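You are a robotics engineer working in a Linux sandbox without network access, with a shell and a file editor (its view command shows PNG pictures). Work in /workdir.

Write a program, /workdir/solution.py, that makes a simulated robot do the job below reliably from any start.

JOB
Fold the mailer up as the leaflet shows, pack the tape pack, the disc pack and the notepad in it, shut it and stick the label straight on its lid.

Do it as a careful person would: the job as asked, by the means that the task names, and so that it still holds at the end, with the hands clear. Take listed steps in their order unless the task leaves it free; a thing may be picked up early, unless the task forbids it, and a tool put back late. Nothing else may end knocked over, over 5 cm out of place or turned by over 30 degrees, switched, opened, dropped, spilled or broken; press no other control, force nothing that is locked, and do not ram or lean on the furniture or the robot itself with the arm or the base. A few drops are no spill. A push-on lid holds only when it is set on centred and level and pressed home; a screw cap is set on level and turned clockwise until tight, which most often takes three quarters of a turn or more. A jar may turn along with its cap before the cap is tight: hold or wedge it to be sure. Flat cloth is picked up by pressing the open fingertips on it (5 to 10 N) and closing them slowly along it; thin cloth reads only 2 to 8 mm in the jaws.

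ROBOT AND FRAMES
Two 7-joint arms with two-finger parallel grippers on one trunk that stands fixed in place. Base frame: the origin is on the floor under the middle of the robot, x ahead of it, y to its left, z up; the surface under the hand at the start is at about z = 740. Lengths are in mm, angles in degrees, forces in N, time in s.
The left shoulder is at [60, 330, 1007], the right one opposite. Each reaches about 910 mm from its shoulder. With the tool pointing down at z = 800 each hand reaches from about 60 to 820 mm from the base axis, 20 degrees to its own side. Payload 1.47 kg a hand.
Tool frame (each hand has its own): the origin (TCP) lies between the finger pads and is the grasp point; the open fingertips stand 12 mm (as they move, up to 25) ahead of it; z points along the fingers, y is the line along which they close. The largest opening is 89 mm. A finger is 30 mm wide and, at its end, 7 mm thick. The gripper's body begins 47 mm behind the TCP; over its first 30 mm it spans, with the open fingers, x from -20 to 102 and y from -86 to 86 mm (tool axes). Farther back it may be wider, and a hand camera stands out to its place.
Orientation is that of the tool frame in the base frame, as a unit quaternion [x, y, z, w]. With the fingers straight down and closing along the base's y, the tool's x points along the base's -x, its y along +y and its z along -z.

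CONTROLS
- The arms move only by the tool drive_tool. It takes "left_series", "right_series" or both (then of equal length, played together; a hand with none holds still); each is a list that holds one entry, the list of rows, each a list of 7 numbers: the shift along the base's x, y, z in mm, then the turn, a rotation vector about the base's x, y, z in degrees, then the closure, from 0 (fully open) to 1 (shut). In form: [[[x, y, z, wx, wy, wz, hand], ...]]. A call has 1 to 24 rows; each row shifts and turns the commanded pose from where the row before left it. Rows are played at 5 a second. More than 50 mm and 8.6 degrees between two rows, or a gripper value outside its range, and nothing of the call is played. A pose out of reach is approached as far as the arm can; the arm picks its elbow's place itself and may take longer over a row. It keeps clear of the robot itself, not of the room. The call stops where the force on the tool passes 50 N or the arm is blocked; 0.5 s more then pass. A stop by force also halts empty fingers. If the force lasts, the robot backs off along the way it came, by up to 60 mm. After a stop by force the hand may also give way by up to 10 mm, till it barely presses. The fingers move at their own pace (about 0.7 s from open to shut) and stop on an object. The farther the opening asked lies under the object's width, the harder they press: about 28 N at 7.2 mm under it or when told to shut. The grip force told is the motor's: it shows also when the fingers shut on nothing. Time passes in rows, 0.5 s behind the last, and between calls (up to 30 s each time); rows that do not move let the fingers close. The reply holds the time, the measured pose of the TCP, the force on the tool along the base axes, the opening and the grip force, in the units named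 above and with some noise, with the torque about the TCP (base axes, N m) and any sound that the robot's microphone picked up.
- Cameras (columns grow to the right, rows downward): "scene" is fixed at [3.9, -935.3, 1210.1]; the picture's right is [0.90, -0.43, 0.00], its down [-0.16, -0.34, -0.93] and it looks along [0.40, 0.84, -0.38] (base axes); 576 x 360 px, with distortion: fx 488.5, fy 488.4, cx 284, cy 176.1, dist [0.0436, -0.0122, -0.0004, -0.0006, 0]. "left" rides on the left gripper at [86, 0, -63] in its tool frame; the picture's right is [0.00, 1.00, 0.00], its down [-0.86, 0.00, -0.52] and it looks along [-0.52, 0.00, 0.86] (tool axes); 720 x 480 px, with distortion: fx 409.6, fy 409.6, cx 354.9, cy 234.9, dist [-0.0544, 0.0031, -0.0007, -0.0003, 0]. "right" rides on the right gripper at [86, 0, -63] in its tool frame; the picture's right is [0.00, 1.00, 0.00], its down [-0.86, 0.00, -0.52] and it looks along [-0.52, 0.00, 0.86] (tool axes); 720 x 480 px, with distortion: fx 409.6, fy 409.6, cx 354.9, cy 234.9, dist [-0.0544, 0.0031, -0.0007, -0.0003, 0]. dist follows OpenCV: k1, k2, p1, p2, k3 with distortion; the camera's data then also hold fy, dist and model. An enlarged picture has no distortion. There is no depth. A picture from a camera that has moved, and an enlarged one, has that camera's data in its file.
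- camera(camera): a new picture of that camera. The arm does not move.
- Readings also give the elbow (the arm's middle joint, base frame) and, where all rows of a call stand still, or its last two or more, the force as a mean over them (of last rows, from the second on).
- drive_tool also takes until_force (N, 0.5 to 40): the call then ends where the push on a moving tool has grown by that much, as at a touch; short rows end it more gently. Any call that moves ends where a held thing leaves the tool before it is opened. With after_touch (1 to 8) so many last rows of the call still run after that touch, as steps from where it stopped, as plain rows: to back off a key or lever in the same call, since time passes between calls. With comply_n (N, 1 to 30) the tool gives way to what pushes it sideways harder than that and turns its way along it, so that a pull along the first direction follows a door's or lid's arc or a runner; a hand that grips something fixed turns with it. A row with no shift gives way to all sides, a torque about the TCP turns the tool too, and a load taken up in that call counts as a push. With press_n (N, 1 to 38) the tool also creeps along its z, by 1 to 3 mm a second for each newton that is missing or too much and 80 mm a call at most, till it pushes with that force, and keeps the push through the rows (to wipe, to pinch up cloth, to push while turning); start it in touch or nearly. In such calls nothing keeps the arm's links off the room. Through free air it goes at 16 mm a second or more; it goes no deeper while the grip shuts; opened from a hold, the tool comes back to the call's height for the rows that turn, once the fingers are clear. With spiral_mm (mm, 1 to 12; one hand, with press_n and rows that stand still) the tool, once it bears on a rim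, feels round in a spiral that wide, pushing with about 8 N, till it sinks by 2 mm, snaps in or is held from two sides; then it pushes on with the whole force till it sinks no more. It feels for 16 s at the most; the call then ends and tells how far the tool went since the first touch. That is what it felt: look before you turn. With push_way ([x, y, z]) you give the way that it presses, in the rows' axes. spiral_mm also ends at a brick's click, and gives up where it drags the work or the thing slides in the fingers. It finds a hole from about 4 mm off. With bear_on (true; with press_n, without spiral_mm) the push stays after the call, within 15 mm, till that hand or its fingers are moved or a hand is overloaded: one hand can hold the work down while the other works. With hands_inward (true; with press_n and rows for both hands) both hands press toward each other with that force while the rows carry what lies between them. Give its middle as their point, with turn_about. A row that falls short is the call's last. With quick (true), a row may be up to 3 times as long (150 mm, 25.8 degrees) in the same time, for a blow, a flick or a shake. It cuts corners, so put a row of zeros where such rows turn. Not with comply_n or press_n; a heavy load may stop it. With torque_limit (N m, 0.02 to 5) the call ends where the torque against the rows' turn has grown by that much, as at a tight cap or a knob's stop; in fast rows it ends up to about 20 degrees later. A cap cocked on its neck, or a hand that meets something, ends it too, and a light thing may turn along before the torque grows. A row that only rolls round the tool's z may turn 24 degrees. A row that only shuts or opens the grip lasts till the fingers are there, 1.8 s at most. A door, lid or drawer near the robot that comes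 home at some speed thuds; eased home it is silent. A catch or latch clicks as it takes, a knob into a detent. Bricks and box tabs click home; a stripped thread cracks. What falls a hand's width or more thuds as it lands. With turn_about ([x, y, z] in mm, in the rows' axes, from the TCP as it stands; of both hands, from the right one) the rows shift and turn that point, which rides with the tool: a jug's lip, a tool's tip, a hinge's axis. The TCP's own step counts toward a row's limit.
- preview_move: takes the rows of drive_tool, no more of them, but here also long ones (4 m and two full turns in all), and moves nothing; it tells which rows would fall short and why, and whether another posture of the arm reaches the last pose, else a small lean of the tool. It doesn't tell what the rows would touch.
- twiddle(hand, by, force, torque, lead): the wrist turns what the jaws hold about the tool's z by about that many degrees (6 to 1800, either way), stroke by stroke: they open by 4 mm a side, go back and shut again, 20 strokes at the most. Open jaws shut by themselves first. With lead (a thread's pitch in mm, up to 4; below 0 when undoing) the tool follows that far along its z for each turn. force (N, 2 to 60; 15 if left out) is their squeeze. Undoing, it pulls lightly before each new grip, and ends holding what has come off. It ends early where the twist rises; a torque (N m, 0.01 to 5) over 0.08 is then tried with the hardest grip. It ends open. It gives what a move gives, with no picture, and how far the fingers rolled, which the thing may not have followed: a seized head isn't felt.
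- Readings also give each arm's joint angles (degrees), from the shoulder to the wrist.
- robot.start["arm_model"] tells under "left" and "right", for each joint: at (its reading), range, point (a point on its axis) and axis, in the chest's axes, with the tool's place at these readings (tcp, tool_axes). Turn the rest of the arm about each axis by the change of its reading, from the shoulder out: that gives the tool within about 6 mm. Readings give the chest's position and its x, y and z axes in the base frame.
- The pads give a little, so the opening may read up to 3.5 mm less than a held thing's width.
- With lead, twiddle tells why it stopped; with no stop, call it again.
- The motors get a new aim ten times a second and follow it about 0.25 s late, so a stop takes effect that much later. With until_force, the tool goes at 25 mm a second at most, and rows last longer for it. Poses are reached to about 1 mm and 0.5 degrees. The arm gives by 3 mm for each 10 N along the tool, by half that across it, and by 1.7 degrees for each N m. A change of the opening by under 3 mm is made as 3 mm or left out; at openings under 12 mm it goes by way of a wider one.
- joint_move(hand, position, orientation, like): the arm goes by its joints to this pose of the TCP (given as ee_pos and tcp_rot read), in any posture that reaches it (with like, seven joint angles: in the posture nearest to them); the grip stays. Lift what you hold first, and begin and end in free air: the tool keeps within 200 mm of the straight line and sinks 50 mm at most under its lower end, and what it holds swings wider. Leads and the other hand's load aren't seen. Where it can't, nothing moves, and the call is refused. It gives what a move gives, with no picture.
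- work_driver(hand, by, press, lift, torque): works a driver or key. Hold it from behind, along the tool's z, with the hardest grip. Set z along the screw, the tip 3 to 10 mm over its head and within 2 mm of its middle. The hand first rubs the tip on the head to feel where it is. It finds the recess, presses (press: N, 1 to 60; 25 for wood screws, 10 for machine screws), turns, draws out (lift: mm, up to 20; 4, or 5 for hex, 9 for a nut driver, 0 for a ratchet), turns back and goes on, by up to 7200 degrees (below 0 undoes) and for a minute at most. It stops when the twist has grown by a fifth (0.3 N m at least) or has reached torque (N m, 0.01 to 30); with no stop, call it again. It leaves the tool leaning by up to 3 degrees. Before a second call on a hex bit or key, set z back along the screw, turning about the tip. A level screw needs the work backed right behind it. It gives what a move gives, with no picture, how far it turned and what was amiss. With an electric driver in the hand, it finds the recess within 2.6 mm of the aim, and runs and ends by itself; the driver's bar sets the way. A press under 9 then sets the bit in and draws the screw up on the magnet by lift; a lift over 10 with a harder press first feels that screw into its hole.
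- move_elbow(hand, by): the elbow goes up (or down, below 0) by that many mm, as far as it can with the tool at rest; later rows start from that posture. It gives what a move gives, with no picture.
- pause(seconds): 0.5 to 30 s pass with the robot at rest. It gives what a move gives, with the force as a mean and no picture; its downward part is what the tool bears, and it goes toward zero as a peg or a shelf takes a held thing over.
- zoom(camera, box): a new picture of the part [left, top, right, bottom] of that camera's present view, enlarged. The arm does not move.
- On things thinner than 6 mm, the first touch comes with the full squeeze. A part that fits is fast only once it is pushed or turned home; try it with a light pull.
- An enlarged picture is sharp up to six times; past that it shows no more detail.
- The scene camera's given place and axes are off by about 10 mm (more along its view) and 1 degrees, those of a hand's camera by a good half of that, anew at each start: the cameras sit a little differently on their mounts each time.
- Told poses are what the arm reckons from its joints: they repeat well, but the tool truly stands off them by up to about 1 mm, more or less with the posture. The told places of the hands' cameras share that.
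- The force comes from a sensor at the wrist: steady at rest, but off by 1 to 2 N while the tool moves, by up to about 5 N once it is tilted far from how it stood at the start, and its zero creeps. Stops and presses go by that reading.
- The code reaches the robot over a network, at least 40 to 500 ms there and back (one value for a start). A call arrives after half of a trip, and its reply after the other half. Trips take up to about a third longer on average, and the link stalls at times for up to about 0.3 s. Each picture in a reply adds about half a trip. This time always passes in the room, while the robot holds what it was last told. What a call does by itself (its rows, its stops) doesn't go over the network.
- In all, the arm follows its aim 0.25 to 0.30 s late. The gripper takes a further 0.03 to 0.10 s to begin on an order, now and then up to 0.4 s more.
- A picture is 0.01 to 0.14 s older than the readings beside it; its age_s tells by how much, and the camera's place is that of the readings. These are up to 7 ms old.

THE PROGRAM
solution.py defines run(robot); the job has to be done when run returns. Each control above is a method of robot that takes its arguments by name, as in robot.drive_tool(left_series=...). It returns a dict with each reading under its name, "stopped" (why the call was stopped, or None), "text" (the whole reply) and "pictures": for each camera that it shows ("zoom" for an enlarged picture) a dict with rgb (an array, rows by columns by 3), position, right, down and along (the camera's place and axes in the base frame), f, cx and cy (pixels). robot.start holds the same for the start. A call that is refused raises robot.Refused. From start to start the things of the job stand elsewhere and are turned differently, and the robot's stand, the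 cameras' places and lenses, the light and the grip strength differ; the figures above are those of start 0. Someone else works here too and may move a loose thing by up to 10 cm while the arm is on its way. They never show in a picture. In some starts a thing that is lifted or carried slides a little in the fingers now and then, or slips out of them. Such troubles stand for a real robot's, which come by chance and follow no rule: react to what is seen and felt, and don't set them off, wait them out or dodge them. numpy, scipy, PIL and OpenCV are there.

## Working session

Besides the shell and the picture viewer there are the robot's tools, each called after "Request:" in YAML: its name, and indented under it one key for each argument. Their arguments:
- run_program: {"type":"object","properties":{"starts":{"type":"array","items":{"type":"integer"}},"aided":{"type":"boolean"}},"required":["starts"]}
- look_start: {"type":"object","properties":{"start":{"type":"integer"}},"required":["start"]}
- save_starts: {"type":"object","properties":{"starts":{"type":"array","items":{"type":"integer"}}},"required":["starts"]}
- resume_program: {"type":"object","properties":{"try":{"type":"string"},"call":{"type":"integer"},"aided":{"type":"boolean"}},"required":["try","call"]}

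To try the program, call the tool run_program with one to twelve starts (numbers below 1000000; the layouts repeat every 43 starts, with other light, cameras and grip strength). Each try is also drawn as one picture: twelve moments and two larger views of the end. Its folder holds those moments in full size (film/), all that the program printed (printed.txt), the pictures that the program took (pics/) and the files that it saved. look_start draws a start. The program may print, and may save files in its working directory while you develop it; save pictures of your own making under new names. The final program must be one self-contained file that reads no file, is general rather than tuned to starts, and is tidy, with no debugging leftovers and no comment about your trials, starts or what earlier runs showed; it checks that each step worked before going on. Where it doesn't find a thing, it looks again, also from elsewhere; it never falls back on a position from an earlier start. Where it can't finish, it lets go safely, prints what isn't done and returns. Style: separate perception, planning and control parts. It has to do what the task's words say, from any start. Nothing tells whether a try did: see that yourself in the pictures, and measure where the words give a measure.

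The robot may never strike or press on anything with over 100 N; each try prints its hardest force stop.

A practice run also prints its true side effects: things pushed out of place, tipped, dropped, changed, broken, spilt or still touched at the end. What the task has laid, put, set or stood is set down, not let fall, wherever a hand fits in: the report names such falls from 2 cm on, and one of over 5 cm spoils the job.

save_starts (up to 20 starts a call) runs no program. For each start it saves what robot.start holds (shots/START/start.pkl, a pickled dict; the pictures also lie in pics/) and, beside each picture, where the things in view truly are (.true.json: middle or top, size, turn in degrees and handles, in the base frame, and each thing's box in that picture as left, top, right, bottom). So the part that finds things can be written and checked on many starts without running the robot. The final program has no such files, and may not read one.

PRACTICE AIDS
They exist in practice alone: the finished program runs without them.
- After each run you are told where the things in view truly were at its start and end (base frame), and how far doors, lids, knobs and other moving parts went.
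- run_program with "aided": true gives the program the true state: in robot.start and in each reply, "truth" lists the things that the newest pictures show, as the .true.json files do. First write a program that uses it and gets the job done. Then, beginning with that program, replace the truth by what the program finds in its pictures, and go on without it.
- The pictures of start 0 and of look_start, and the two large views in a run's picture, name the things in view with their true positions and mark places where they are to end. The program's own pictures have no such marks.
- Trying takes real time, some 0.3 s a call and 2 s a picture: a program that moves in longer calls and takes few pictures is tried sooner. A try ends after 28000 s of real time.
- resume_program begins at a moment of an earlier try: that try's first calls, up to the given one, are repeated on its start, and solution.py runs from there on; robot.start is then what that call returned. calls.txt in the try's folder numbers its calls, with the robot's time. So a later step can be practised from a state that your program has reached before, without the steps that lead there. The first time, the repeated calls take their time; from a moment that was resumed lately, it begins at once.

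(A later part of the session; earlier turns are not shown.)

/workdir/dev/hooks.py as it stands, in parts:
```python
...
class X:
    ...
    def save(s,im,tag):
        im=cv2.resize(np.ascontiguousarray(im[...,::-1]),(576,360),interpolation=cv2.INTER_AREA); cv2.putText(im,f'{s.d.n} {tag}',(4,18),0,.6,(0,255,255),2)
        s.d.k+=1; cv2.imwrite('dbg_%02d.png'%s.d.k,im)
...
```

View /workdir/runs/093_start326/film.png

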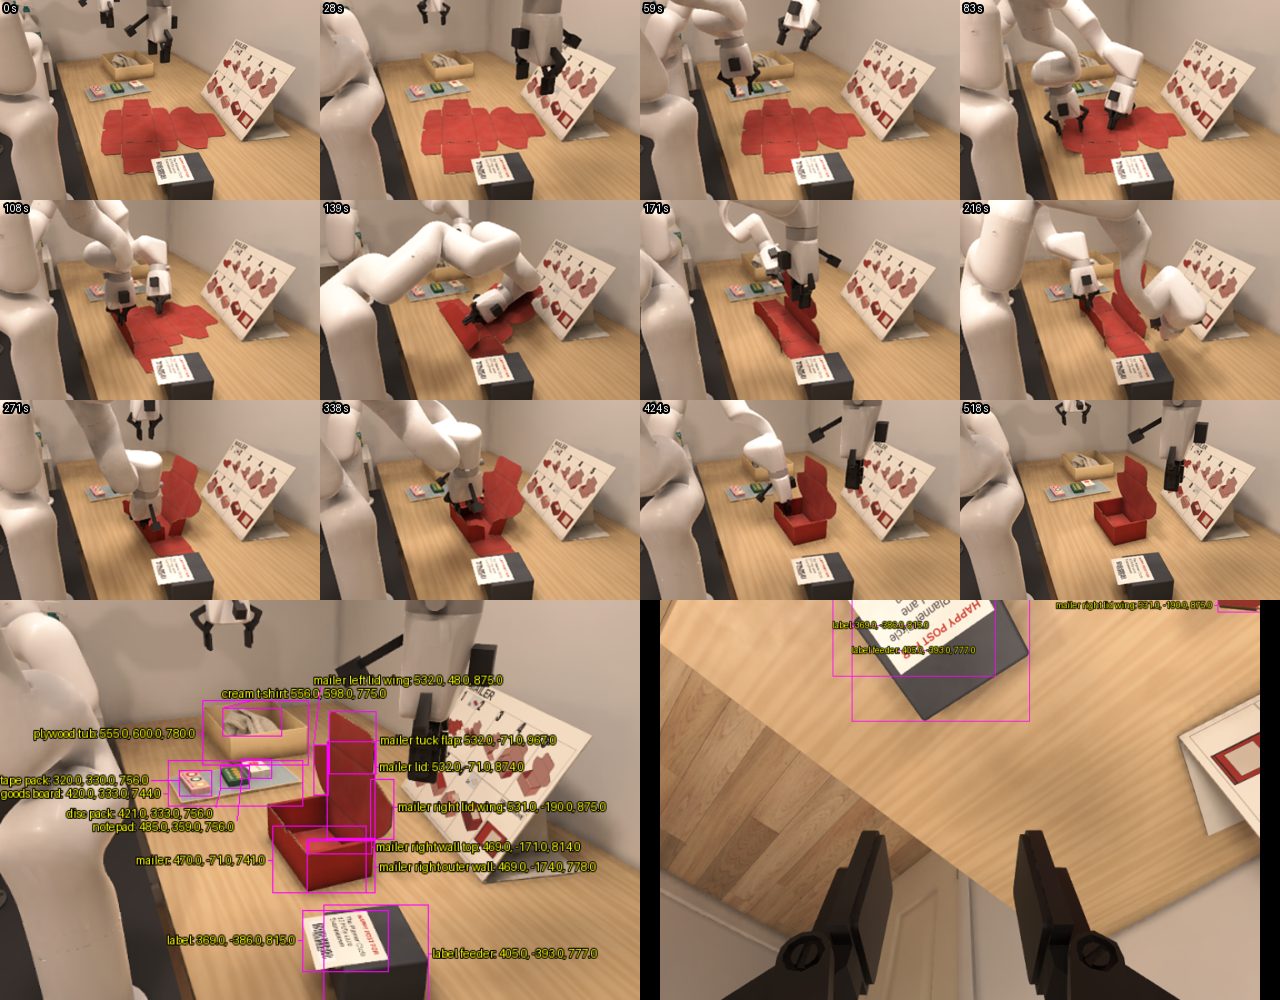

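```bash
cd /workdir && ls runs/093_start326/pics | grep png | tail -16; python3 - <<'E'
from PIL import Image
import glob
fs=sorted(glob.glob('runs/093_start326/pics/*_left.png'))[-13:]
print(fs)
fs=fs[:6]+fs[-3:]
W=Image.new('RGB',(3*600,3*400))
for i,f in enumerate(fs):
    W.paste(Image.open(f).resize((600,400)),((i%3)*600,(i//3)*400))
W.save('v/m.png')
E
sed -n 215,252p runs/093_start326/calls.txt; cat src/d_eyes.py
```

```text
194_left.png
209_right.png
229_right.png
256_left.png
259_left.png
261_left.png
268_left.png
270_left.png
278_left.png
280_left.png
289_left.png
291_left.png
299_left.png
301_left.png
310_left.png
312_left.png
['runs/093_start326/pics/256_left.png', 'runs/093_start326/pics/259_left.png', 'runs/093_start326/pics/261_left.png', 'runs/093_start326/pics/268_left.png', 'runs/093_start326/pics/270_left.png', 'runs/093_start326/pics/278_left.png', 'runs/093_start326/pics/280_left.png', 'runs/093_start326/pics/289_left.png', 'runs/093_start326/pics/291_left.png', 'runs/093_start326/pics/299_left.png', 'runs/093_start326/pics/301_left.png', 'runs/093_start326/pics/310_left.png', 'runs/093_start326/pics/312_left.png']
215 434.5 s joint_move
216 436.0 s drive_tool
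217 436.1 s camera
218 441.0 s joint_move
219 442.2 s drive_tool
220 442.4 s camera
221 445.2 s drive_tool
222 445.3 s camera
223 446.5 s drive_tool
224 447.8 s drive_tool
225 449.4 s drive_tool
226 450.5 s joint_move
227 451.7 s drive_tool
228 451.9 s camera
229 455.0 s drive_tool
230 455.1 s camera
231 456.3 s drive_tool
232 458.1 s drive_tool
233 459.1 s drive_tool
234 460.2 s drive_tool
235 461.9 s drive_tool
236 462.9 s joint_move
237 464.2 s drive_tool
238 464.3 s camera
239 467.4 s drive_tool
240 467.5 s camera
241 468.7 s drive_tool
242 470.5 s drive_tool
243 471.5 s drive_tool
244 472.6 s drive_tool
245 474.2 s drive_tool
246 475.2 s joint_move
247 476.4 s drive_tool
248 476.5 s camera
249 479.4 s drive_tool
250 479.5 s camera
251 480.7 s drive_tool
252 482.4 s drive_tool


# ---------------------------------------------------------------- control: looking

def overlook(hand, point, turn, lean=CAMERA_TILT, heading=0):
    """The pose that puts a hand's camera at a point. With the full lean it looks straight down."""
    heading += 180 + SIDE[hand] * turn
    pose = Pose((0, 0, 0), heading, (-lean * cos(heading), -lean * sin(heading)), OPEN)
    return pose.shifted(point - pose.tcp - pose.rotation.apply(CAMERA_PLACE))


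class Eyes:
    """Takes the hand cameras to where they see, and keeps what was last known of the mailer and the things."""

    SURE, FAIRLY_SURE, LIKELY = 0.55, 0.42, 0.32

    def __init__(self, arms):
        self.arms = arms
        self.mounts = {hand: np.zeros(6) for hand in SIDE}
        self.mailer = None
        self.places = {}

    def view(self, hand, pose=None):
        if pose:
            self.arms.travel(hand, pose)
        picture = self.arms.call("camera", camera=hand)["pictures"][hand]
        return View(picture, hand, self.mounts[hand], self.arms.width(hand))

    def survey(self):
        """Find the blank, and the cameras' true mounts by seeing it from several sides. Returns the pictures."""
        for x in (490, 420, 600):
            views = [self.view(hand, overlook(hand, vec(x, side * 200, 1280), 180)) for hand, side in SIDE.items()]
            blank = find_blank(views)
            if not blank:
                continue
            middle = blank.frame.point(70, 0, 0)
            for hand, side in SIDE.items():
                self.arms.park(OTHER[hand])
                views += [self.view(hand, pose) for pose in (
                    overlook(hand, middle + (0, 0, 440), 180), overlook(hand, middle + (0, 0, 400), 90),
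                    overlook(hand, middle + (-190, side * 50, 370), 20, 0))]
            self.mailer, mounts = fit_outline(views, blank, calibrate=list(SIDE))
            if self.mailer.agreement > 0.8:
                self.mounts = mounts
                for view in views:
                    view.mount = mounts[view.hand]
                return views
        raise Failure("the flat mailer was not found")

    def fit_mailer(self, view, free=(), headings=(0,)):
        """The mailer as a picture shows it: near where it was, or else wherever it has got to."""
        near = fit_outline([view], self.mailer, free)[0]
        if near.agreement > 0.85:
            return near
        moved = fit_outline([view], match_silhouette([view], self.mailer, free, headings), free)[0]
        return max(near, moved, key=lambda mailer: mailer.agreement)

    def check_mailer(self, hand, free=()):
        """Look from a hand's own side, and take over the mailer's place and its free folds. Returns the picture."""
        side = SIDE[hand]
        for place, turn in (((10, side * 200, 400), 270), ((90, side * 190, 420), 245), ((-50, side * 250, 440), 270)):
            box = Frame(self.mailer.frame.origin, np.clip(self.mailer.frame.heading, -10, 10))
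            view = self.view(hand, overlook(hand, box.point(place), turn, 0, box.heading))
            seen = self.fit_mailer(view, free, (0, -25, 25))
            if seen.agreement > 0.6:
                self.mailer = seen
                return view
        raise Failure("the mailer does not have the shape that it should have by now")

    def spot(self, view, thing, near, radius, floors):
        """The frame of a thing's top, if a picture shows it lying on one of the floors near a point."""
        sureness, place = best(find_thing(view, thing, top_of(thing, near, floor), radius) for floor in floors)
        if sureness < self.SURE:
            return None
        self.places[thing.name] = place
        return place

    def glimpse(self, view, thing, frame, leeway, widest):
        """The frame of a print that is seen too aslant or too bent for its edges to be judged, or None."""
        drawn = sketch(thing, 1.5)
        likeness, place = best(match_print(view, turned, drawn, leeway, 1.5) for turned in turns(frame, widest, 0.5))
        return place if likeness > self.LIKELY else None

    def confirm(self, view, thing, floors):
        """The frame of a thing's top, if a close picture shows it on one of the floors where it was last seen."""
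        last = self.places[thing.name]
        sureness, place = best(confirm_thing(view, thing, Frame(top_of(thing, last.origin, floor), last.heading))
                               for floor in floors)
        return place if sureness > self.FAIRLY_SURE else None

    def search(self, hand, thing, floors):
        """Look for a thing from above, first where it was last seen and then all over this hand's side."""
        side = SIDE[hand]
        spots = [(x, side * y) for y in (420, 240, 60) for x in (400, 580)]
        if thing.name in self.places:
            spots.insert(0, self.places[thing.name].origin[:2])
        for x, y in spots:
            view = self.view(hand, overlook(hand, vec(max(x, 330), y - side * 60, TABLE + 400), 90, 20))
            if place := self.spot(view, thing, (x, y), 280, floors):
                return place
        raise Failure(f"the {thing.name} was not found")

    def find_lost(self, hand, thing, floors):
        """How a thing has come to lie that left a hand at its last known place."""
        near = self.places[thing.name].origin
        views = [self.view(hand, overlook(hand, vec(max(near[0], 420) + x, near[1] + y, TABLE + 410), 90))
                 for x, y in ((-30, 10), (-100, -60), (0, 110))]
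        return find_fallen(views, thing, near, 170) or Lie(self.search(hand, thing, floors), Rotation.identity())


class Work:
    """What all steps of the job share."""

    def __init__(self, arms, eyes, site):
        self.arms, self.eyes, self.site = arms, eyes, site

    @property
    def box(self):
        return self.eyes.mailer.frame

    @property
    def folds(self):
        return self.eyes.mailer.folds

    def folded(self, angles):
        self.folds.update(angles)

    def insist(self, step, free):
        """Do a step. If it fails, let go, see how the mailer and its free folds stand now, and do it again."""
        for _ in range(2):
            try:
                return step()
            except Failure:
                for hand in SIDE:
                    self.arms.let_go(hand)
                self.eyes.check_mailer(LEFT, free)
                self.arms.park(LEFT)
        return step()

    def must_hold(self, hand, part):
        if not self.arms.holds(hand):
            raise Failure(f"the {hand} hand has no hold of the {part}")

    def hold_down(self, force):
        """Bear on what lies under the left hand. The push is aimed aslant, since the arm gives sideways under it."""
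        self.arms.touch(LEFT, (0, 0, -20))
        self.arms.bear(LEFT, force, (-0.48, 0.28, -1))

    def hover(self, hand, stance, height):
        """Take up a stance over the mailer, and again if this hand's camera shows it to have been moved."""
        for _ in range(3):
            self.arms.move_both({mover: [pose] for mover, pose in stance(height).items()})
            seen = self.eyes.fit_mailer(self.eyes.view(hand), headings=(0, -25, 25))
            if seen.agreement < 0.6:
                raise Failure("the mailer is not where it was")
            if np.linalg.norm(seen.frame.origin - self.box.origin) < 5:
                return
            self.eyes.mailer = seen
            self.arms.move_both({mover: [self.arms.aim[mover].shifted(0, 0, 20)] for mover in SIDE})
        raise Failure("the mailer does not stay in its place")

    def carry(self, hand, station):
        """Slide the mailer over the table to a station by what a hand holds of it."""
        path = [self.arms.aim[hand]]
        for goal in self.site.route(self.box, station):
            start, grip = self.box, path[-1]
            turn = goal.heading - start.heading
            path += [grip.turned(start.origin, about_z(turn * part)).shifted((goal.origin - start.origin) * part)
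                     for part in np.linspace(0, 1, 2 + int(abs(turn) / 3))[1:]]
            self.eyes.mailer.frame = goal
        self.arms.move(hand, *path[1:], speed=70)

    def wall_grip(self, hand, opening=0.0):
        """The pose of a hand on the front end of a side wall, leaning away from the lid."""
        return self.box.pose(hand, (-28, SIDE[hand] * 100, 48), 0, (-22, 0), opening)

    def take_wall(self, hand):
        ready = self.wall_grip(hand, 40)
        self.arms.travel(hand, ready.backed(110))
        self.arms.move(hand, ready.backed(50))
        self.arms.move(hand, ready, self.wall_grip(hand), self.wall_grip(hand), speed=80)
        self.must_hold(hand, "side wall")

    def leave_wall(self, hand):
        self.arms.move(hand, self.wall_grip(hand, 34), speed=40)
        self.arms.move(hand, self.arms.aim[hand].backed(110))

    def check_tray(self):
        """Look at the folded tray, and slide it back if it has been moved off its station. Returns the picture."""
        view = self.eyes.check_mailer(LEFT, ("lid",))
        if np.linalg.norm(self.box.origin - self.site.place(FOR_PACKING).origin) < 25 and abs(self.box.heading) < 7:
            return view
        self.take_wall(LEFT)
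        self.carry(LEFT, FOR_PACKING)
        self.leave_wall(LEFT)
        return self.eyes.check_mailer(LEFT, ("lid",))
```

View /workdir/v/m.png

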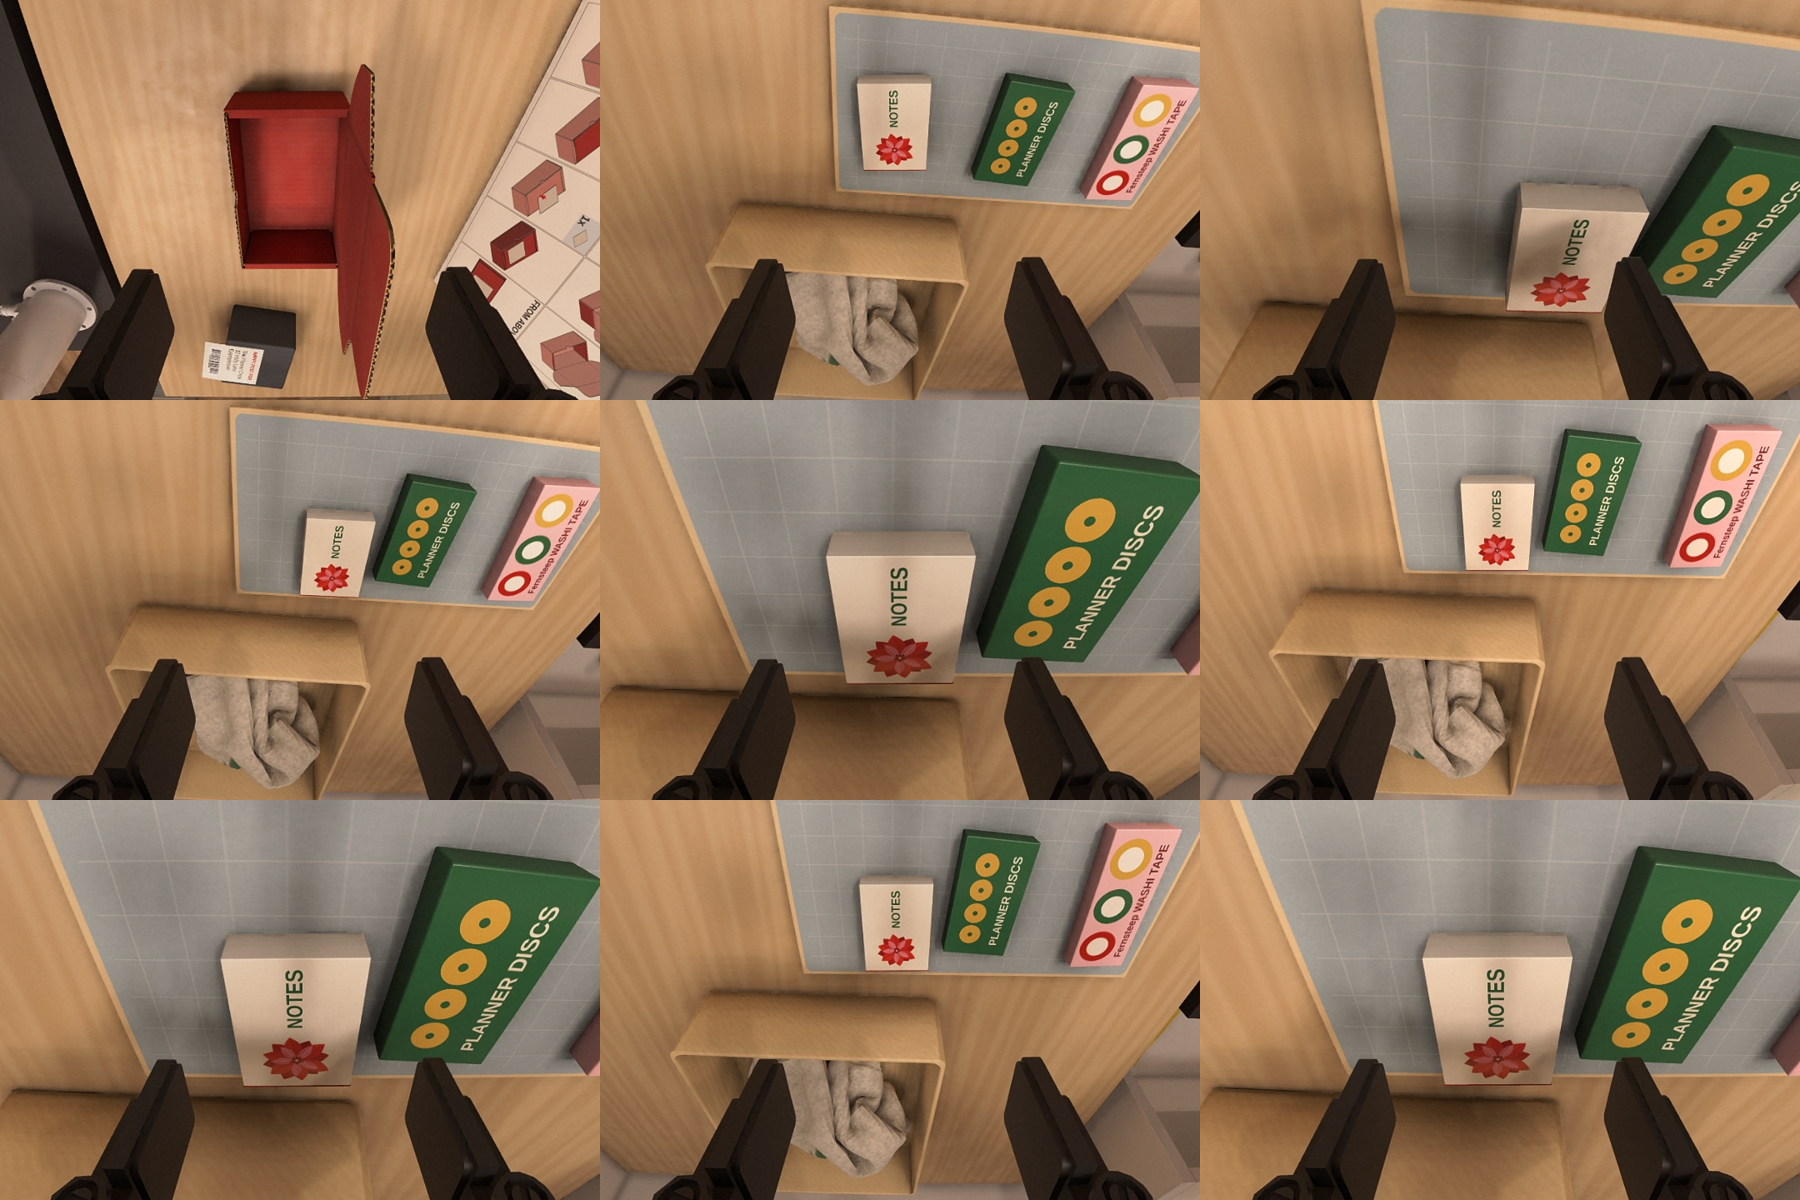

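```bash
cd /workdir && cat src/d_control.py && grep -n "def corners_of" -A14 src/*.py && grep -n "def is_free" -A22 src/*.py && grep -n "def raised" -A14 src/*.py && cat src/z_run.py && cat dev/hooks.py dev/exp.py dev/exp_drop.py dev/build.py
```

```text
# ---------------------------------------------------------------- control: the arms

class Arms:
    """Moves the two hands through poses and keeps track of what they were last told."""

    ROW_TIME = 0.2
    ROWS_A_CALL = 24
    UNLOADED = 2.5
    GIVE = 0.6
    HAND_LEVEL = (-28, 55, -52, 125, 65, 128, -97)
    CLEAR = TABLE + 310

    def __init__(self, robot):
        self.robot = robot
        self.reading = robot.start
        self.bearing = {}
        self.unplayed = {}
        self.clicks = 0
        self.aim = {hand: Pose((0, 0, 0), 180, opening=OPEN) for hand in SIDE}
        for hand in SIDE:
            self.aim[hand] = self.measured(hand)

    def call(self, control, **arguments):
        reply = getattr(self.robot, control)(**arguments)
        if "left_ee_pos" in reply:
            self.reading = reply
        self.clicks += sum(line.count("click") for line in reply["text"].splitlines() if "heard" in line)
        return reply

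    def measured(self, hand):
        aim = self.aim[hand]
        return Pose.of_tool(np.array(self.reading[hand + "_ee_pos"]),
                            Rotation.from_quat(self.reading[hand + "_tcp_rot"]), aim.opening, aim.heading)

    def force(self, hand):
        return np.array(self.reading[hand + "_wrist_force"])

    def width(self, hand):
        return self.reading[hand + "_grip_width"]

    def holds(self, hand):
        """Whether something keeps the fingers from shutting as far as they were told."""
        return self.width(hand) > self.aim[hand].opening + 1.2

    def rows(self, paths, speed):
        """The poses that each hand passes through, row by row."""
        now = {hand: self.aim[hand] for hand in paths}
        series = {hand: [] for hand in paths}
        for index in range(max(map(len, paths.values()))):
            goal = {hand: path[min(index, len(path) - 1)] for hand, path in paths.items()}
            count = 1
            for hand in paths:
                a, b = now[hand], goal[hand]
                turn = abs(b.heading - a.heading) + np.linalg.norm(b.lean - a.lean)
                length = np.linalg.norm(b.tip - a.tip) / (speed * self.ROW_TIME)
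                count = max(count, length, turn / 8, abs(b.opening - a.opening) / 25)
            count = int(np.ceil(count - 1e-6))
            for hand in paths:
                series[hand] += [now[hand].towards(goal[hand], (k + 1) / count) for k in range(count)]
            now = goal
        return series

    @staticmethod
    def row(before, after):
        turn = (after.rotation * before.rotation.inv()).as_rotvec(degrees=True)
        closure = np.clip(1 - after.opening / OPEN, 0, 1)
        return [float(value) for value in (*(after.tcp - before.tcp), *turn, closure)]

    def drive(self, paths, speed=180, **options):
        """Play one path for each given hand. Returns why it was stopped, or None."""
        for hand in paths:
            if np.linalg.norm(self.force(hand)) < self.UNLOADED:
                self.aim[hand] = self.measured(hand)
        series = self.rows(paths, speed)
        for first in range(0, len(next(iter(series.values()))), self.ROWS_A_CALL):
            arguments = {}
            for hand, poses in series.items():
                poses = [self.aim[hand]] + poses[first:first + self.ROWS_A_CALL]
                arguments[hand + "_series"] = [[self.row(a, b) for a, b in zip(poses, poses[1:])]]
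                self.aim[hand] = poses[-1]
            reply = self.call("drive_tool", **arguments, **options)
            stopped = reply["stopped"]
            if not stopped and "out of reach" in reply["text"]:
                if any(self.measured(hand).apart(self.aim[hand]) > 8 for hand in series):
                    stopped = "out of reach"
            if stopped or options:
                for hand in series:
                    self.aim[hand] = self.measured(hand)
            if stopped:
                row = re.search(r"in row (\d+)", stopped)
                played = first + int(row.group(1)) - 1 if row else first
                self.unplayed = {hand: poses[min(played, len(poses) - 1):] for hand, poses in series.items()}
                return stopped
        return None

    def move(self, hand, *poses, speed=180):
        self.move_both({hand: poses}, speed)

    def move_both(self, paths, speed=180):
        """Play the paths to their ends. Card that springs off the pads stops a call, but does no harm."""
        stopped = self.drive(paths, speed)
        for _ in range(4):
            if not stopped or "left the tool" not in stopped:
                break
            stopped = self.drive(self.unplayed, speed)
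        if stopped:
            raise Failure("a move was " + stopped)

    def swing(self, hand, pose, rough=None):
        """Go to a pose in free air by the joints, into a posture far from their ends. Returns whether it could."""
        rough = elbow_up(hand, pose) if rough is None else rough
        angles = posture(self.robot.start["arm_model"][hand], hand, pose, rough)
        try:
            self.call("joint_move", hand=hand, position=pose.tcp.tolist(), orientation=pose.rotation.as_quat().tolist(),
                      like=angles.tolist())
        except self.robot.Refused:
            return False
        self.aim[hand] = pose.but(opening=self.aim[hand].opening)
        self.aim[hand] = self.measured(hand)
        return True

    def travel(self, hand, pose):
        """Go to a pose high over everything. Going by the joints undoes the twist that the arm gathers as it works."""
        if self.aim[hand].tip[2] < self.CLEAR - 5:
            self.move(hand, raised(hand, self.aim[hand], self.CLEAR), speed=230)
        high = raised(hand, pose, self.CLEAR)
        if not self.swing(hand, high):
            self.move(hand, high, speed=230)
        if high is not pose or self.aim[hand].opening != pose.opening:
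            self.move(hand, pose, speed=230)

    def park(self, hand):
        turn = np.clip(SIDE[hand] * (self.aim[hand].heading - 180), 45, 225)
        aside = Frame((450, SIDE[hand] * 420, self.CLEAR), 0)
        self.travel(hand, aside.pose(hand, (0, 0, 0), turn, opening=self.aim[hand].opening))

    def raise_elbow(self, hand):
        self.call("move_elbow", hand=hand, by=200)

    def shift(self, hand, *shift, speed=180):
        self.move(hand, self.aim[hand].shifted(*shift), speed=speed)

    def wait(self, seconds):
        self.call("pause", seconds=seconds)

    def jaws(self, hand, opening):
        """Open or shut the fingers with the wrist at rest. Returns the width that they came to."""
        aim = self.aim[hand]
        after = Pose.of_tool(aim.tcp, aim.rotation, opening, aim.heading)
        self.call("drive_tool", **{hand + "_series": [[self.row(after, after)]]})
        self.aim[hand] = after
        return self.width(hand)

    def touch(self, hand, shift, force=2.0, speed=12):
        """Go along a shift until something is felt. Returns whether it was."""
        return self.drive({hand: [self.aim[hand].shifted(shift)]}, speed, until_force=force) is not None

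    def press(self, hand, poses, way, force, speed=20, **options):
        """Go through poses while pushing along way."""
        way = [float(value) for value in np.asarray(way) / np.linalg.norm(way)]
        return self.drive({hand: poses}, speed, press_n=force, push_way=way, **options)

    def bear(self, hand, force, way):
        """Push, and keep pushing until this hand is moved again."""
        self.press(hand, [self.aim[hand]] * 4, way, force, bear_on=True)
        self.bearing[hand] = np.asarray(way) / np.linalg.norm(way) * force * self.GIVE - (0, 0, 20)

    def ease_off(self, hand):
        """End a push by going back the way it came and up, so that the hand drags nothing along."""
        self.drive({hand: [self.aim[hand].shifted(-self.bearing.pop(hand))]}, 50)

    def set_down(self, hand):
        """Lower whatever the hand may carry until it rests on something, and open."""
        if self.holds(hand):
            self.touch(hand, (0, 0, TABLE - self.aim[hand].tip[2]), 3, 25)
        self.jaws(hand, min(self.width(hand) + 20, OPEN))

    def let_go(self, hand):
        """End whatever the hand is doing, and take it out of the way."""
        if hand in self.bearing:
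            self.ease_off(hand)
        self.set_down(hand)
        if self.aim[hand].tip[2] < self.CLEAR - 5:
            self.drive({hand: [self.aim[hand].backed(80)]}, 60)
        self.park(hand)
src/c_sight.py:355:def corners_of(thing, lie):
src/c_sight.py-356-    """The corners of a thing whose level place is tilted about the middle of its top. Those of the top come first."""
src/c_sight.py-357-    signs = [(x, y, z) for z in (0, -1) for x in (-0.5, 0.5) for y in (-0.5, 0.5)]
src/c_sight.py-358-    return lie.place.origin + (lie.tilt * about_z(lie.place.heading)).apply(vec(*thing.size) * signs)
src/c_sight.py-359-
src/c_sight.py-360-
src/c_sight.py-361-def plain_outline(view, thing, near, radius):
src/c_sight.py-362-    """Pixels round the largest patch near a point that has a thing's colour and is not too large for it, or None."""
src/c_sight.py-363-    colours = tints(cv2.GaussianBlur(view.rgb, (0, 0), 0.8))
src/c_sight.py-364-    wood = is_wood(*colours)
src/c_sight.py-365-    if not wood.any():
src/c_sight.py-366-        return None
src/c_sight.py-367-    mask = cv2.inRange(cv2.merge([tint - np.median(tint[wood]) for tint in colours]), *PLAIN[thing.name])
src/c_sight.py-368-    mask = cv2.morphologyEx(mask * view.clear * (colours[2] > 30), cv2.MORPH_OPEN, np.ones((3, 3)))
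src/c_sight.py-369-    whole = thing.size[0] * thing.size[1] * (view.lens[0, 0] / (view.told[0][2] - TABLE)) ** 2
src/c_tplan.py:26:def is_free(pose, mailer):
src/c_tplan.py-27-    """Whether a hand can come to a pose along its fingers without meeting any of the mailer's edges."""
src/c_tplan.py-28-    half = pose.opening / 2
src/c_tplan.py-29-    x, y, z = pose.rotation.inv().apply(np.concatenate(mailer.placed(RIMS), 1)[0, :, 0] - pose.tcp).T
src/c_tplan.py-30-    fingers, knuckles = (-19, 19, half + 16, reach(pose.opening) - 3), (-24, 24, half + 22, -12)
src/c_tplan.py-31-    links, body = (-30, 30, 0.8 * half + 55, -26), (-63, 115, 56, -43)
src/c_tplan.py-32-    return not any(((x > least) & (x < most) & (abs(y) < side) & (z < front)).any()
src/c_tplan.py-33-                   for least, most, side, front in (fingers, knuckles, links, body))
src/c_tplan.py-34-
src/c_tplan.py-35-
src/c_tplan.py-36-def elbow_up(hand, pose):
src/c_tplan.py-37-    """Rough joint angles for a hand that points down, with the shoulder untwisted and the elbow over the arm."""
src/c_tplan.py-38-    x, y, _ = pose.tcp - shoulder(hand)
src/c_tplan.py-39-    inward = np.degrees(np.arctan2(-SIDE[hand] * y, x))
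src/c_tplan.py-40-    return vec(inward - 10, 0, 10, 110, 0, 75, inward + SIDE[hand] * (pose.heading - 180) - 180)
src/c_tplan.py-41-
src/c_tplan.py-42-
src/c_tplan.py-43-def posture(model, hand, pose, rough):
src/c_tplan.py-44-    """The joint angles that reach a pose with the shoulder's twist as in some rough ones."""
src/c_tplan.py-45-    def misses(angles):
src/c_tplan.py-46-        turn, shift = np.eye(3), shoulder(hand) * (0, 0, 1)
src/c_tplan.py-47-        for by, axis, point in zip(angles - model["at"], model["axis"], model["point"]):
src/c_tplan.py-48-            step = cv2.Rodrigues(np.radians(by) * np.array(axis))[0]
src/c_tplan.py:16:def raised(hand, pose, height):
src/c_tplan.py-17-    """A pose lifted to a height, and drawn toward the shoulder if it would be out of reach there."""
src/c_tplan.py-18-    if pose.tip[2] >= height:
src/c_tplan.py-19-        return pose
src/c_tplan.py-20-    pose = pose.shifted(0, 0, height - pose.tip[2])
src/c_tplan.py-21-    while not in_reach(hand, pose):
src/c_tplan.py-22-        pose = pose.shifted((shoulder(hand) - pose.tip) * (0.02, 0.02, 0))
src/c_tplan.py-23-    return pose
src/c_tplan.py-24-
src/c_tplan.py-25-
src/c_tplan.py-26-def is_free(pose, mailer):
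src/c_tplan.py-27-    """Whether a hand can come to a pose along its fingers without meeting any of the mailer's edges."""
src/c_tplan.py-28-    half = pose.opening / 2
src/c_tplan.py-29-    x, y, z = pose.rotation.inv().apply(np.concatenate(mailer.placed(RIMS), 1)[0, :, 0] - pose.tcp).T
src/c_tplan.py-30-    fingers, knuckles = (-19, 19, half + 16, reach(pose.opening) - 3), (-24, 24, half + 22, -12)


# ---------------------------------------------------------------- the job

TASKS = ("fold the walls up", "fold the ears in", "roll the side walls over", "pack the goods", "shut the lid",
         "stick the label on")


def take_stock(arms, eyes):
    """Look the table over. Returns the site as planning sees it."""
    for hand, side in SIDE.items():
        arms.swing(hand, overlook(hand, vec(490, side * 200, 1280), 180))
    views = eyes.survey()
    for thing in GOODS:
        any(eyes.spot(view, thing, (480, 300), 330, (MAT,)) for view in views[:5])
    label = eyes.spot(views[1], LABEL, (430, -430), 260, (FEEDER,)) or eyes.search(RIGHT, LABEL, (FEEDER,))
    return Site(taken_places(views, Site.FRAME, Site.HALF, Site.PITCH), label)


def job(arms, eyes, site):
    """The steps of each of the tasks."""
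    folder, packer, closer, labeller = (kind(arms, eyes, site) for kind in (Folder, Packer, Closer, Labeller))
    return [(folder.take_up_front_wall, folder.stand_up_walls), (folder.fold_right_ears, folder.fold_left_ears),
            (folder.fold_left_side, folder.fold_right_side), (packer.pack,), (closer.shut,),
            (labeller.lay, labeller.press_on)]


def run(robot):
    arms = Arms(robot)
    eyes = Eyes(arms)
    done = 0
    try:
        for task in job(arms, eyes, take_stock(arms, eyes)):
            for step in task:
                step()
            done += 1
        print("The mailer is folded, packed, shut and labelled.")
    except (Failure, robot.Refused) as trouble:
        for hand in SIDE:
            with suppress(Failure, robot.Refused):
                arms.let_go(hand)
        print(f"Stopped, since {trouble}. Not done: {', '.join(TASKS[done:])}.")
import sys,traceback; sys.path.insert(0,'/workdir/dev')
from drv import *
KINDS={k.__name__:k for k in (Pose,Frame,Mailer,Site)}
def plain(o):
    if type(o).__name__ in KINDS: return ('#',type(o).__name__,plain(vars(o)))
    return {k:plain(v) for k,v in o.items()} if isinstance(o,dict) else o
def unplain(o):
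    if isinstance(o,tuple) and len(o)==3 and isinstance(o[0],str) and o[0]=='#':
        r=object.__new__(KINDS[o[1]]); r.__dict__.update(unplain(o[2])); return r
    return {k:unplain(v) for k,v in o.items()} if isinstance(o,dict) else o
I=lambda v:','.join('%.0f'%(c+1e-3) for c in v).replace('-0','0')
TN={'front':'front wall','back':'back wall','lid':'lid','flap':'tuck flap','left wing':'left lid wing','right wing':'right lid wing'}
class X:
    """dev context: logs to log.txt, keeps looks, checkpoints after each step"""
    def __init__(s,robot,resume=None,truth=False):
        s.d=Dev(robot); s.log=open('log.txt','w',buffering=1); s.d.log=s.log; s.arms=a=Arms(s.d); s.eyes=e=Eyes(a); s.site=None; s.last={}; s.ms=''; s.next=0; s.use_truth=truth
        s.cam={k:v for k,v in robot.start['pictures']['scene'].items() if k!='rgb'} if 'scene' in robot.start.get('pictures',{}) else None
        if resume:
            st=pickle.load(open(glob.glob(f'/workdir/runs/{resume[0]}*/ck_{resume[1]}.pkl')[0],'rb')); T=st.pop('T'); st=unplain(st)
            s.d.n=st['n']; s.d.T={**T,**s.d.T}; a.aim=st['aim']; a.bearing=st['bearing']; e.mounts,e.mailer,e.places=st['mounts'],st['mailer'],st['places']; s.site=st['site']; s.next=st['next']; s.cam=st['cam']
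        call,view,fit,spot=a.call,e.view,e.fit_mailer,e.spot
        def who():
            fr=sys._getframe(2)
            while fr.f_locals.get('self') in(a,e) or fr.f_code.co_name in('hold_down','hover','traced','kept','fitted','spotted','<listcomp>','<genexpr>'): fr=fr.f_back
            return fr.f_code.co_name[:12]
        def traced(control,**k):
            r=call(control,**k)
            if control in('drive_tool','joint_move','pause','move_elbow'): s.st(who()+{'joint_move':'*','move_elbow':'^'}.get(control,''),[h for h in SIDE if h+'_series' in k or k.get('hand')==h])
            return r
        def kept(hand,pose=None):
            if pose: a.travel(hand,pose)
            p=a.call('camera',camera=hand)['pictures'][hand]
            pickle.dump(dict(pic=p,hand=hand,tag=who(),T=s.d.T,seen=s.d.seen,mounts=e.mounts,mailer=plain(e.mailer),reading={k:v for k,v in a.reading.items() if k not in('pictures','truth')}),open('look_%03d_%s.pkl'%(s.d.n,who()),'wb'))
            return View(p,hand,e.mounts[hand],a.width(hand))
        def fitted(v,free=(),*r,**k):
            m=fit(v,free,*r,**k); T=s.d.T; t=s.true_frame()
            if t:
                s.say(s.d.n,'SEE',who(),'ag %.2f'%m.agreement,'err',m.frame.local(t.origin)[:2],'%.1f'%wrap(t.heading-m.frame.heading),'moved',I(e.mailer.frame.local(m.frame.origin)[:2]),*['%s %.0f/%.0f'%(n,m.folds[n],T.get('mailer '+TN[n],{}).get('now',-99)) for n in free if n in TN])
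                if s.use_truth: m=Mailer(t,{**e.mailer.folds,**{n:T['mailer '+TN[n]]['now'] for n in free if 'mailer '+TN[n] in T}},1)
            else: s.say(s.d.n,'SEE',who(),'ag %.2f'%m.agreement,'moved',I(e.mailer.frame.local(m.frame.origin)[:2]),*['%s %.0f'%(n,m.folds[n]) for n in free])
            return m
        def spotted(v,thing,*r):
            p=spot(v,thing,*r); t=s.d.T.get(thing.name)
            s.say(s.d.n,'SPOT',who(),thing.name,p and ((p.origin[:2]-t['centre'][:2],'%.1f'%wrap(p.heading-t['yaw'])) if t else (I(e.mailer.frame.local(p.origin)),'%.1f'%wrap(p.heading-e.mailer.frame.heading))))
            return p
        def confirmed(v,thing,*r):
            p=conf(v,thing,*r); s.say(s.d.n,'CONF',thing.name,p and ('%.2f'%confirm_thing(v,thing,p)[0],e.places[thing.name].local(p.origin))); return p
        conf=e.confirm; gl=e.glimpse
        def glimpsed(v,thing,f,*r):
            p=gl(v,thing,f,*r); s.say(s.d.n,'GLIMPSE',p and (f.local(p.origin)[:2],'%.1f'%wrap(p.heading-f.heading))); return p
        e.glimpse=glimpsed
        global find_drooping
        fd=find_drooping
        def drooping(v,f,*r):
            p=fd(v,f,*r); s.say(s.d.n,'GLIMPSE droop',p and (f.local(p.origin)[:2],'%.1f'%wrap(p.heading-f.heading))); return p
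        find_drooping=drooping
        lg=a.let_go
        def letgo(h): s.say(s.d.n,'RETRY',h,sys.exc_info()[1]); lg(h)
        a.let_go=letgo
        a.call,e.view,e.fit_mailer,e.spot,e.confirm=traced,kept,fitted,spotted,confirmed
    def say(s,*t): print(*t,file=s.log)
    @property
    def M(s): return s.eyes.mailer.frame if s.eyes.mailer else Frame((0,0,740),0)
    def ck(s,tag):
        e=s.eyes; pickle.dump(dict(T=s.d.T,**plain(dict(n=s.d.n,aim=s.arms.aim,bearing=s.arms.bearing,mounts=e.mounts,mailer=e.mailer,places=e.places,site=s.site,next=s.next,cam=s.cam))),open(f'ck_{tag}.pkl','wb')); s.say('CK',tag,s.d.n,'t',s.arms.reading['time'],'box',I(s.M.origin[:2]),'%.0f'%s.M.heading)
    def true_frame(s):
        m=s.d.T.get('mailer'); return m and Frame((m['centre'][0],m['centre'][1],740),m['yaw']+90)
    def st(s,tag='',hands=(LEFT,RIGHT)):
        a=s.arms; M=s.M; m=s.d.T.get('mailer'); new=[]
        hs=' '.join(f"{h[0].upper()}({I(M.local(a.measured(h).tip))})F({I(about_z(-M.heading).apply(a.force(h)))})w{a.width(h):.1f}g{a.reading[h+'_grasp_force']:.0f} E({I(a.reading[h+'_elbow'])})J({I(a.reading[h+'_joint angles'])})" for h in hands)
        ms=f"M({I(M.local(m['centre']))}) {m['yaw']+90-M.heading:.0f} t{m['tilt']}" if m else ''
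        an=dict(re.split('[=?]',t) for t in angles(s.d).split())
        for k in {**s.last,**an}:
            v=float(an.get(k,0))
            if abs(v-s.last.get(k,0))>=2: new.append('%s=%.0f'%(k,v)); s.last[k]=v
        if ms==s.ms: ms=''
        else: s.ms=ms
        s.say(f"{s.d.n} {tag} {hs} {' '.join(new)} {ms}")
    def snap(s,tag='',size=260,at=(0,0,60)):
        c=s.cam; v=s.M.point(at)-c['position']; z=v@c['along']; u=c['cx']+c['f']*(v@c['right'])/z; w=c['cy']+c['f']*(v@c['down'])/z; r=min(size*c['f']/z,287)
        u=np.clip(u,r,576-r); w=np.clip(w,r*.625,360-r*.625)
        s.save(s.arms.call('zoom',camera='scene',box=[int(u-r),int(w-r*.625),int(u+r),int(w+r*.625)])['pictures']['zoom']['rgb'],tag)
    def hand(s,h,tag=''): s.save(s.arms.call('camera',camera=h)['pictures'][h]['rgb'],tag)
    def save(s,im,tag):
        im=cv2.resize(np.ascontiguousarray(im[...,::-1]),(576,360),interpolation=cv2.INTER_AREA); cv2.putText(im,f'{s.d.n} {tag}',(4,18),0,.6,(0,255,255),2)
        s.d.k+=1; cv2.imwrite('dbg_%02d.png'%s.d.k,im)
    def go(s,last=99):
        try:
            if not s.site: s.site=take_stock(s.arms,s.eyes); s.say('mounts',s.eyes.mounts,'ag',s.eyes.mailer.agreement); s.ck('0')
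            for k,step in list(enumerate(sum(job(s.arms,s.eyes,s.site),())))[s.next:last]:
                s.say('==',step.__name__); step(); s.next=k+1; s.ck(str(k+1))
            print('DONE',s.next); return True
        except Exception as err:
            tb=traceback.extract_tb(err.__traceback__); print('FAILED',s.d.n,type(err).__name__,err,[f.name for f in tb][1:]); s.say('FAILED',err,traceback.format_exc() if not isinstance(err,Failure) else ''); s.snap('fail',200)
def run(robot): X(robot).go()
def run(robot):
    x=X(robot,resume=('084_start157','6')); a,e=x.arms,x.eyes; P=Packer(a,e,x.site)
    ys=dict(zip([g.name for g in GOODS],eval(open('/workdir/v/par.txt').read()))); put=P.put; lost=e.find_lost
    global free_grip; grip=free_grip
    def dropping(thing,floor,hold):
        if not ys[thing.name]: return put(thing,floor,hold)
        y=ys[thing.name].pop(0); w=thing.size[1]
        seat,above=(p.but(opening=w-4) for p in P.seat(thing,floor,hold))
        a.move(LEFT,raised(LEFT,a.aim[LEFT],TABLE+90),above.but(tip=P.box.point(-50,280,90)),speed=150)
        y-=40; at=lambda y,o=0:above.shifted(P.box.way(0,y,0)).but(opening=w-4+o)
        a.drive({LEFT:[at(200),at(y+80),at(y+40),at(y,14),at(max(y-40,-10),14)]},200); return False
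    def found(h,thing,f):
        lie=lost(h,thing,f); t=x.d.T[thing.name]; x.hand(LEFT,thing.name)
        print(x.d.n,thing.name,'true',I(P.box.local(t['centre'])),t['yaw'],t['tilt'],'seen',I(P.box.local(corners_of(thing,lie).mean(0))),'%.0f'%lie.place.heading,I(lie.tilt.as_rotvec(degrees=True)),'box',I(P.box.origin),'in',P.is_in_tray(thing,lie)); return lie
    def gripped(*r):
        g=grip(*r); print(' grip',g and (g[0],round(g[1].heading),I(g[1].lean))); return g
    P.put,e.find_lost,free_grip=dropping,found,gripped
    try: P.pack(); x.hand(LEFT,'end')
    except Failure as f: print('FAILED',x.d.n,f); x.snap('fail',200)
    for g in GOODS: t=x.d.T[g.name]; print(g.name,I(P.box.local(t['centre'])),t['yaw'],t['tilt'])
import sys,glob
# usage: build.py final | build.py dev/exp.py
src=''.join(open(f).read() for f in sorted(glob.glob('/workdir/src/*.py')))
if sys.argv[1]!='final': src+='\n\n'+open('/workdir/dev/hooks.py').read()+'\n'+open(sys.argv[1]).read()
compile(src,'solution.py','exec')
open('/workdir/solution.py','w').write(src)
```

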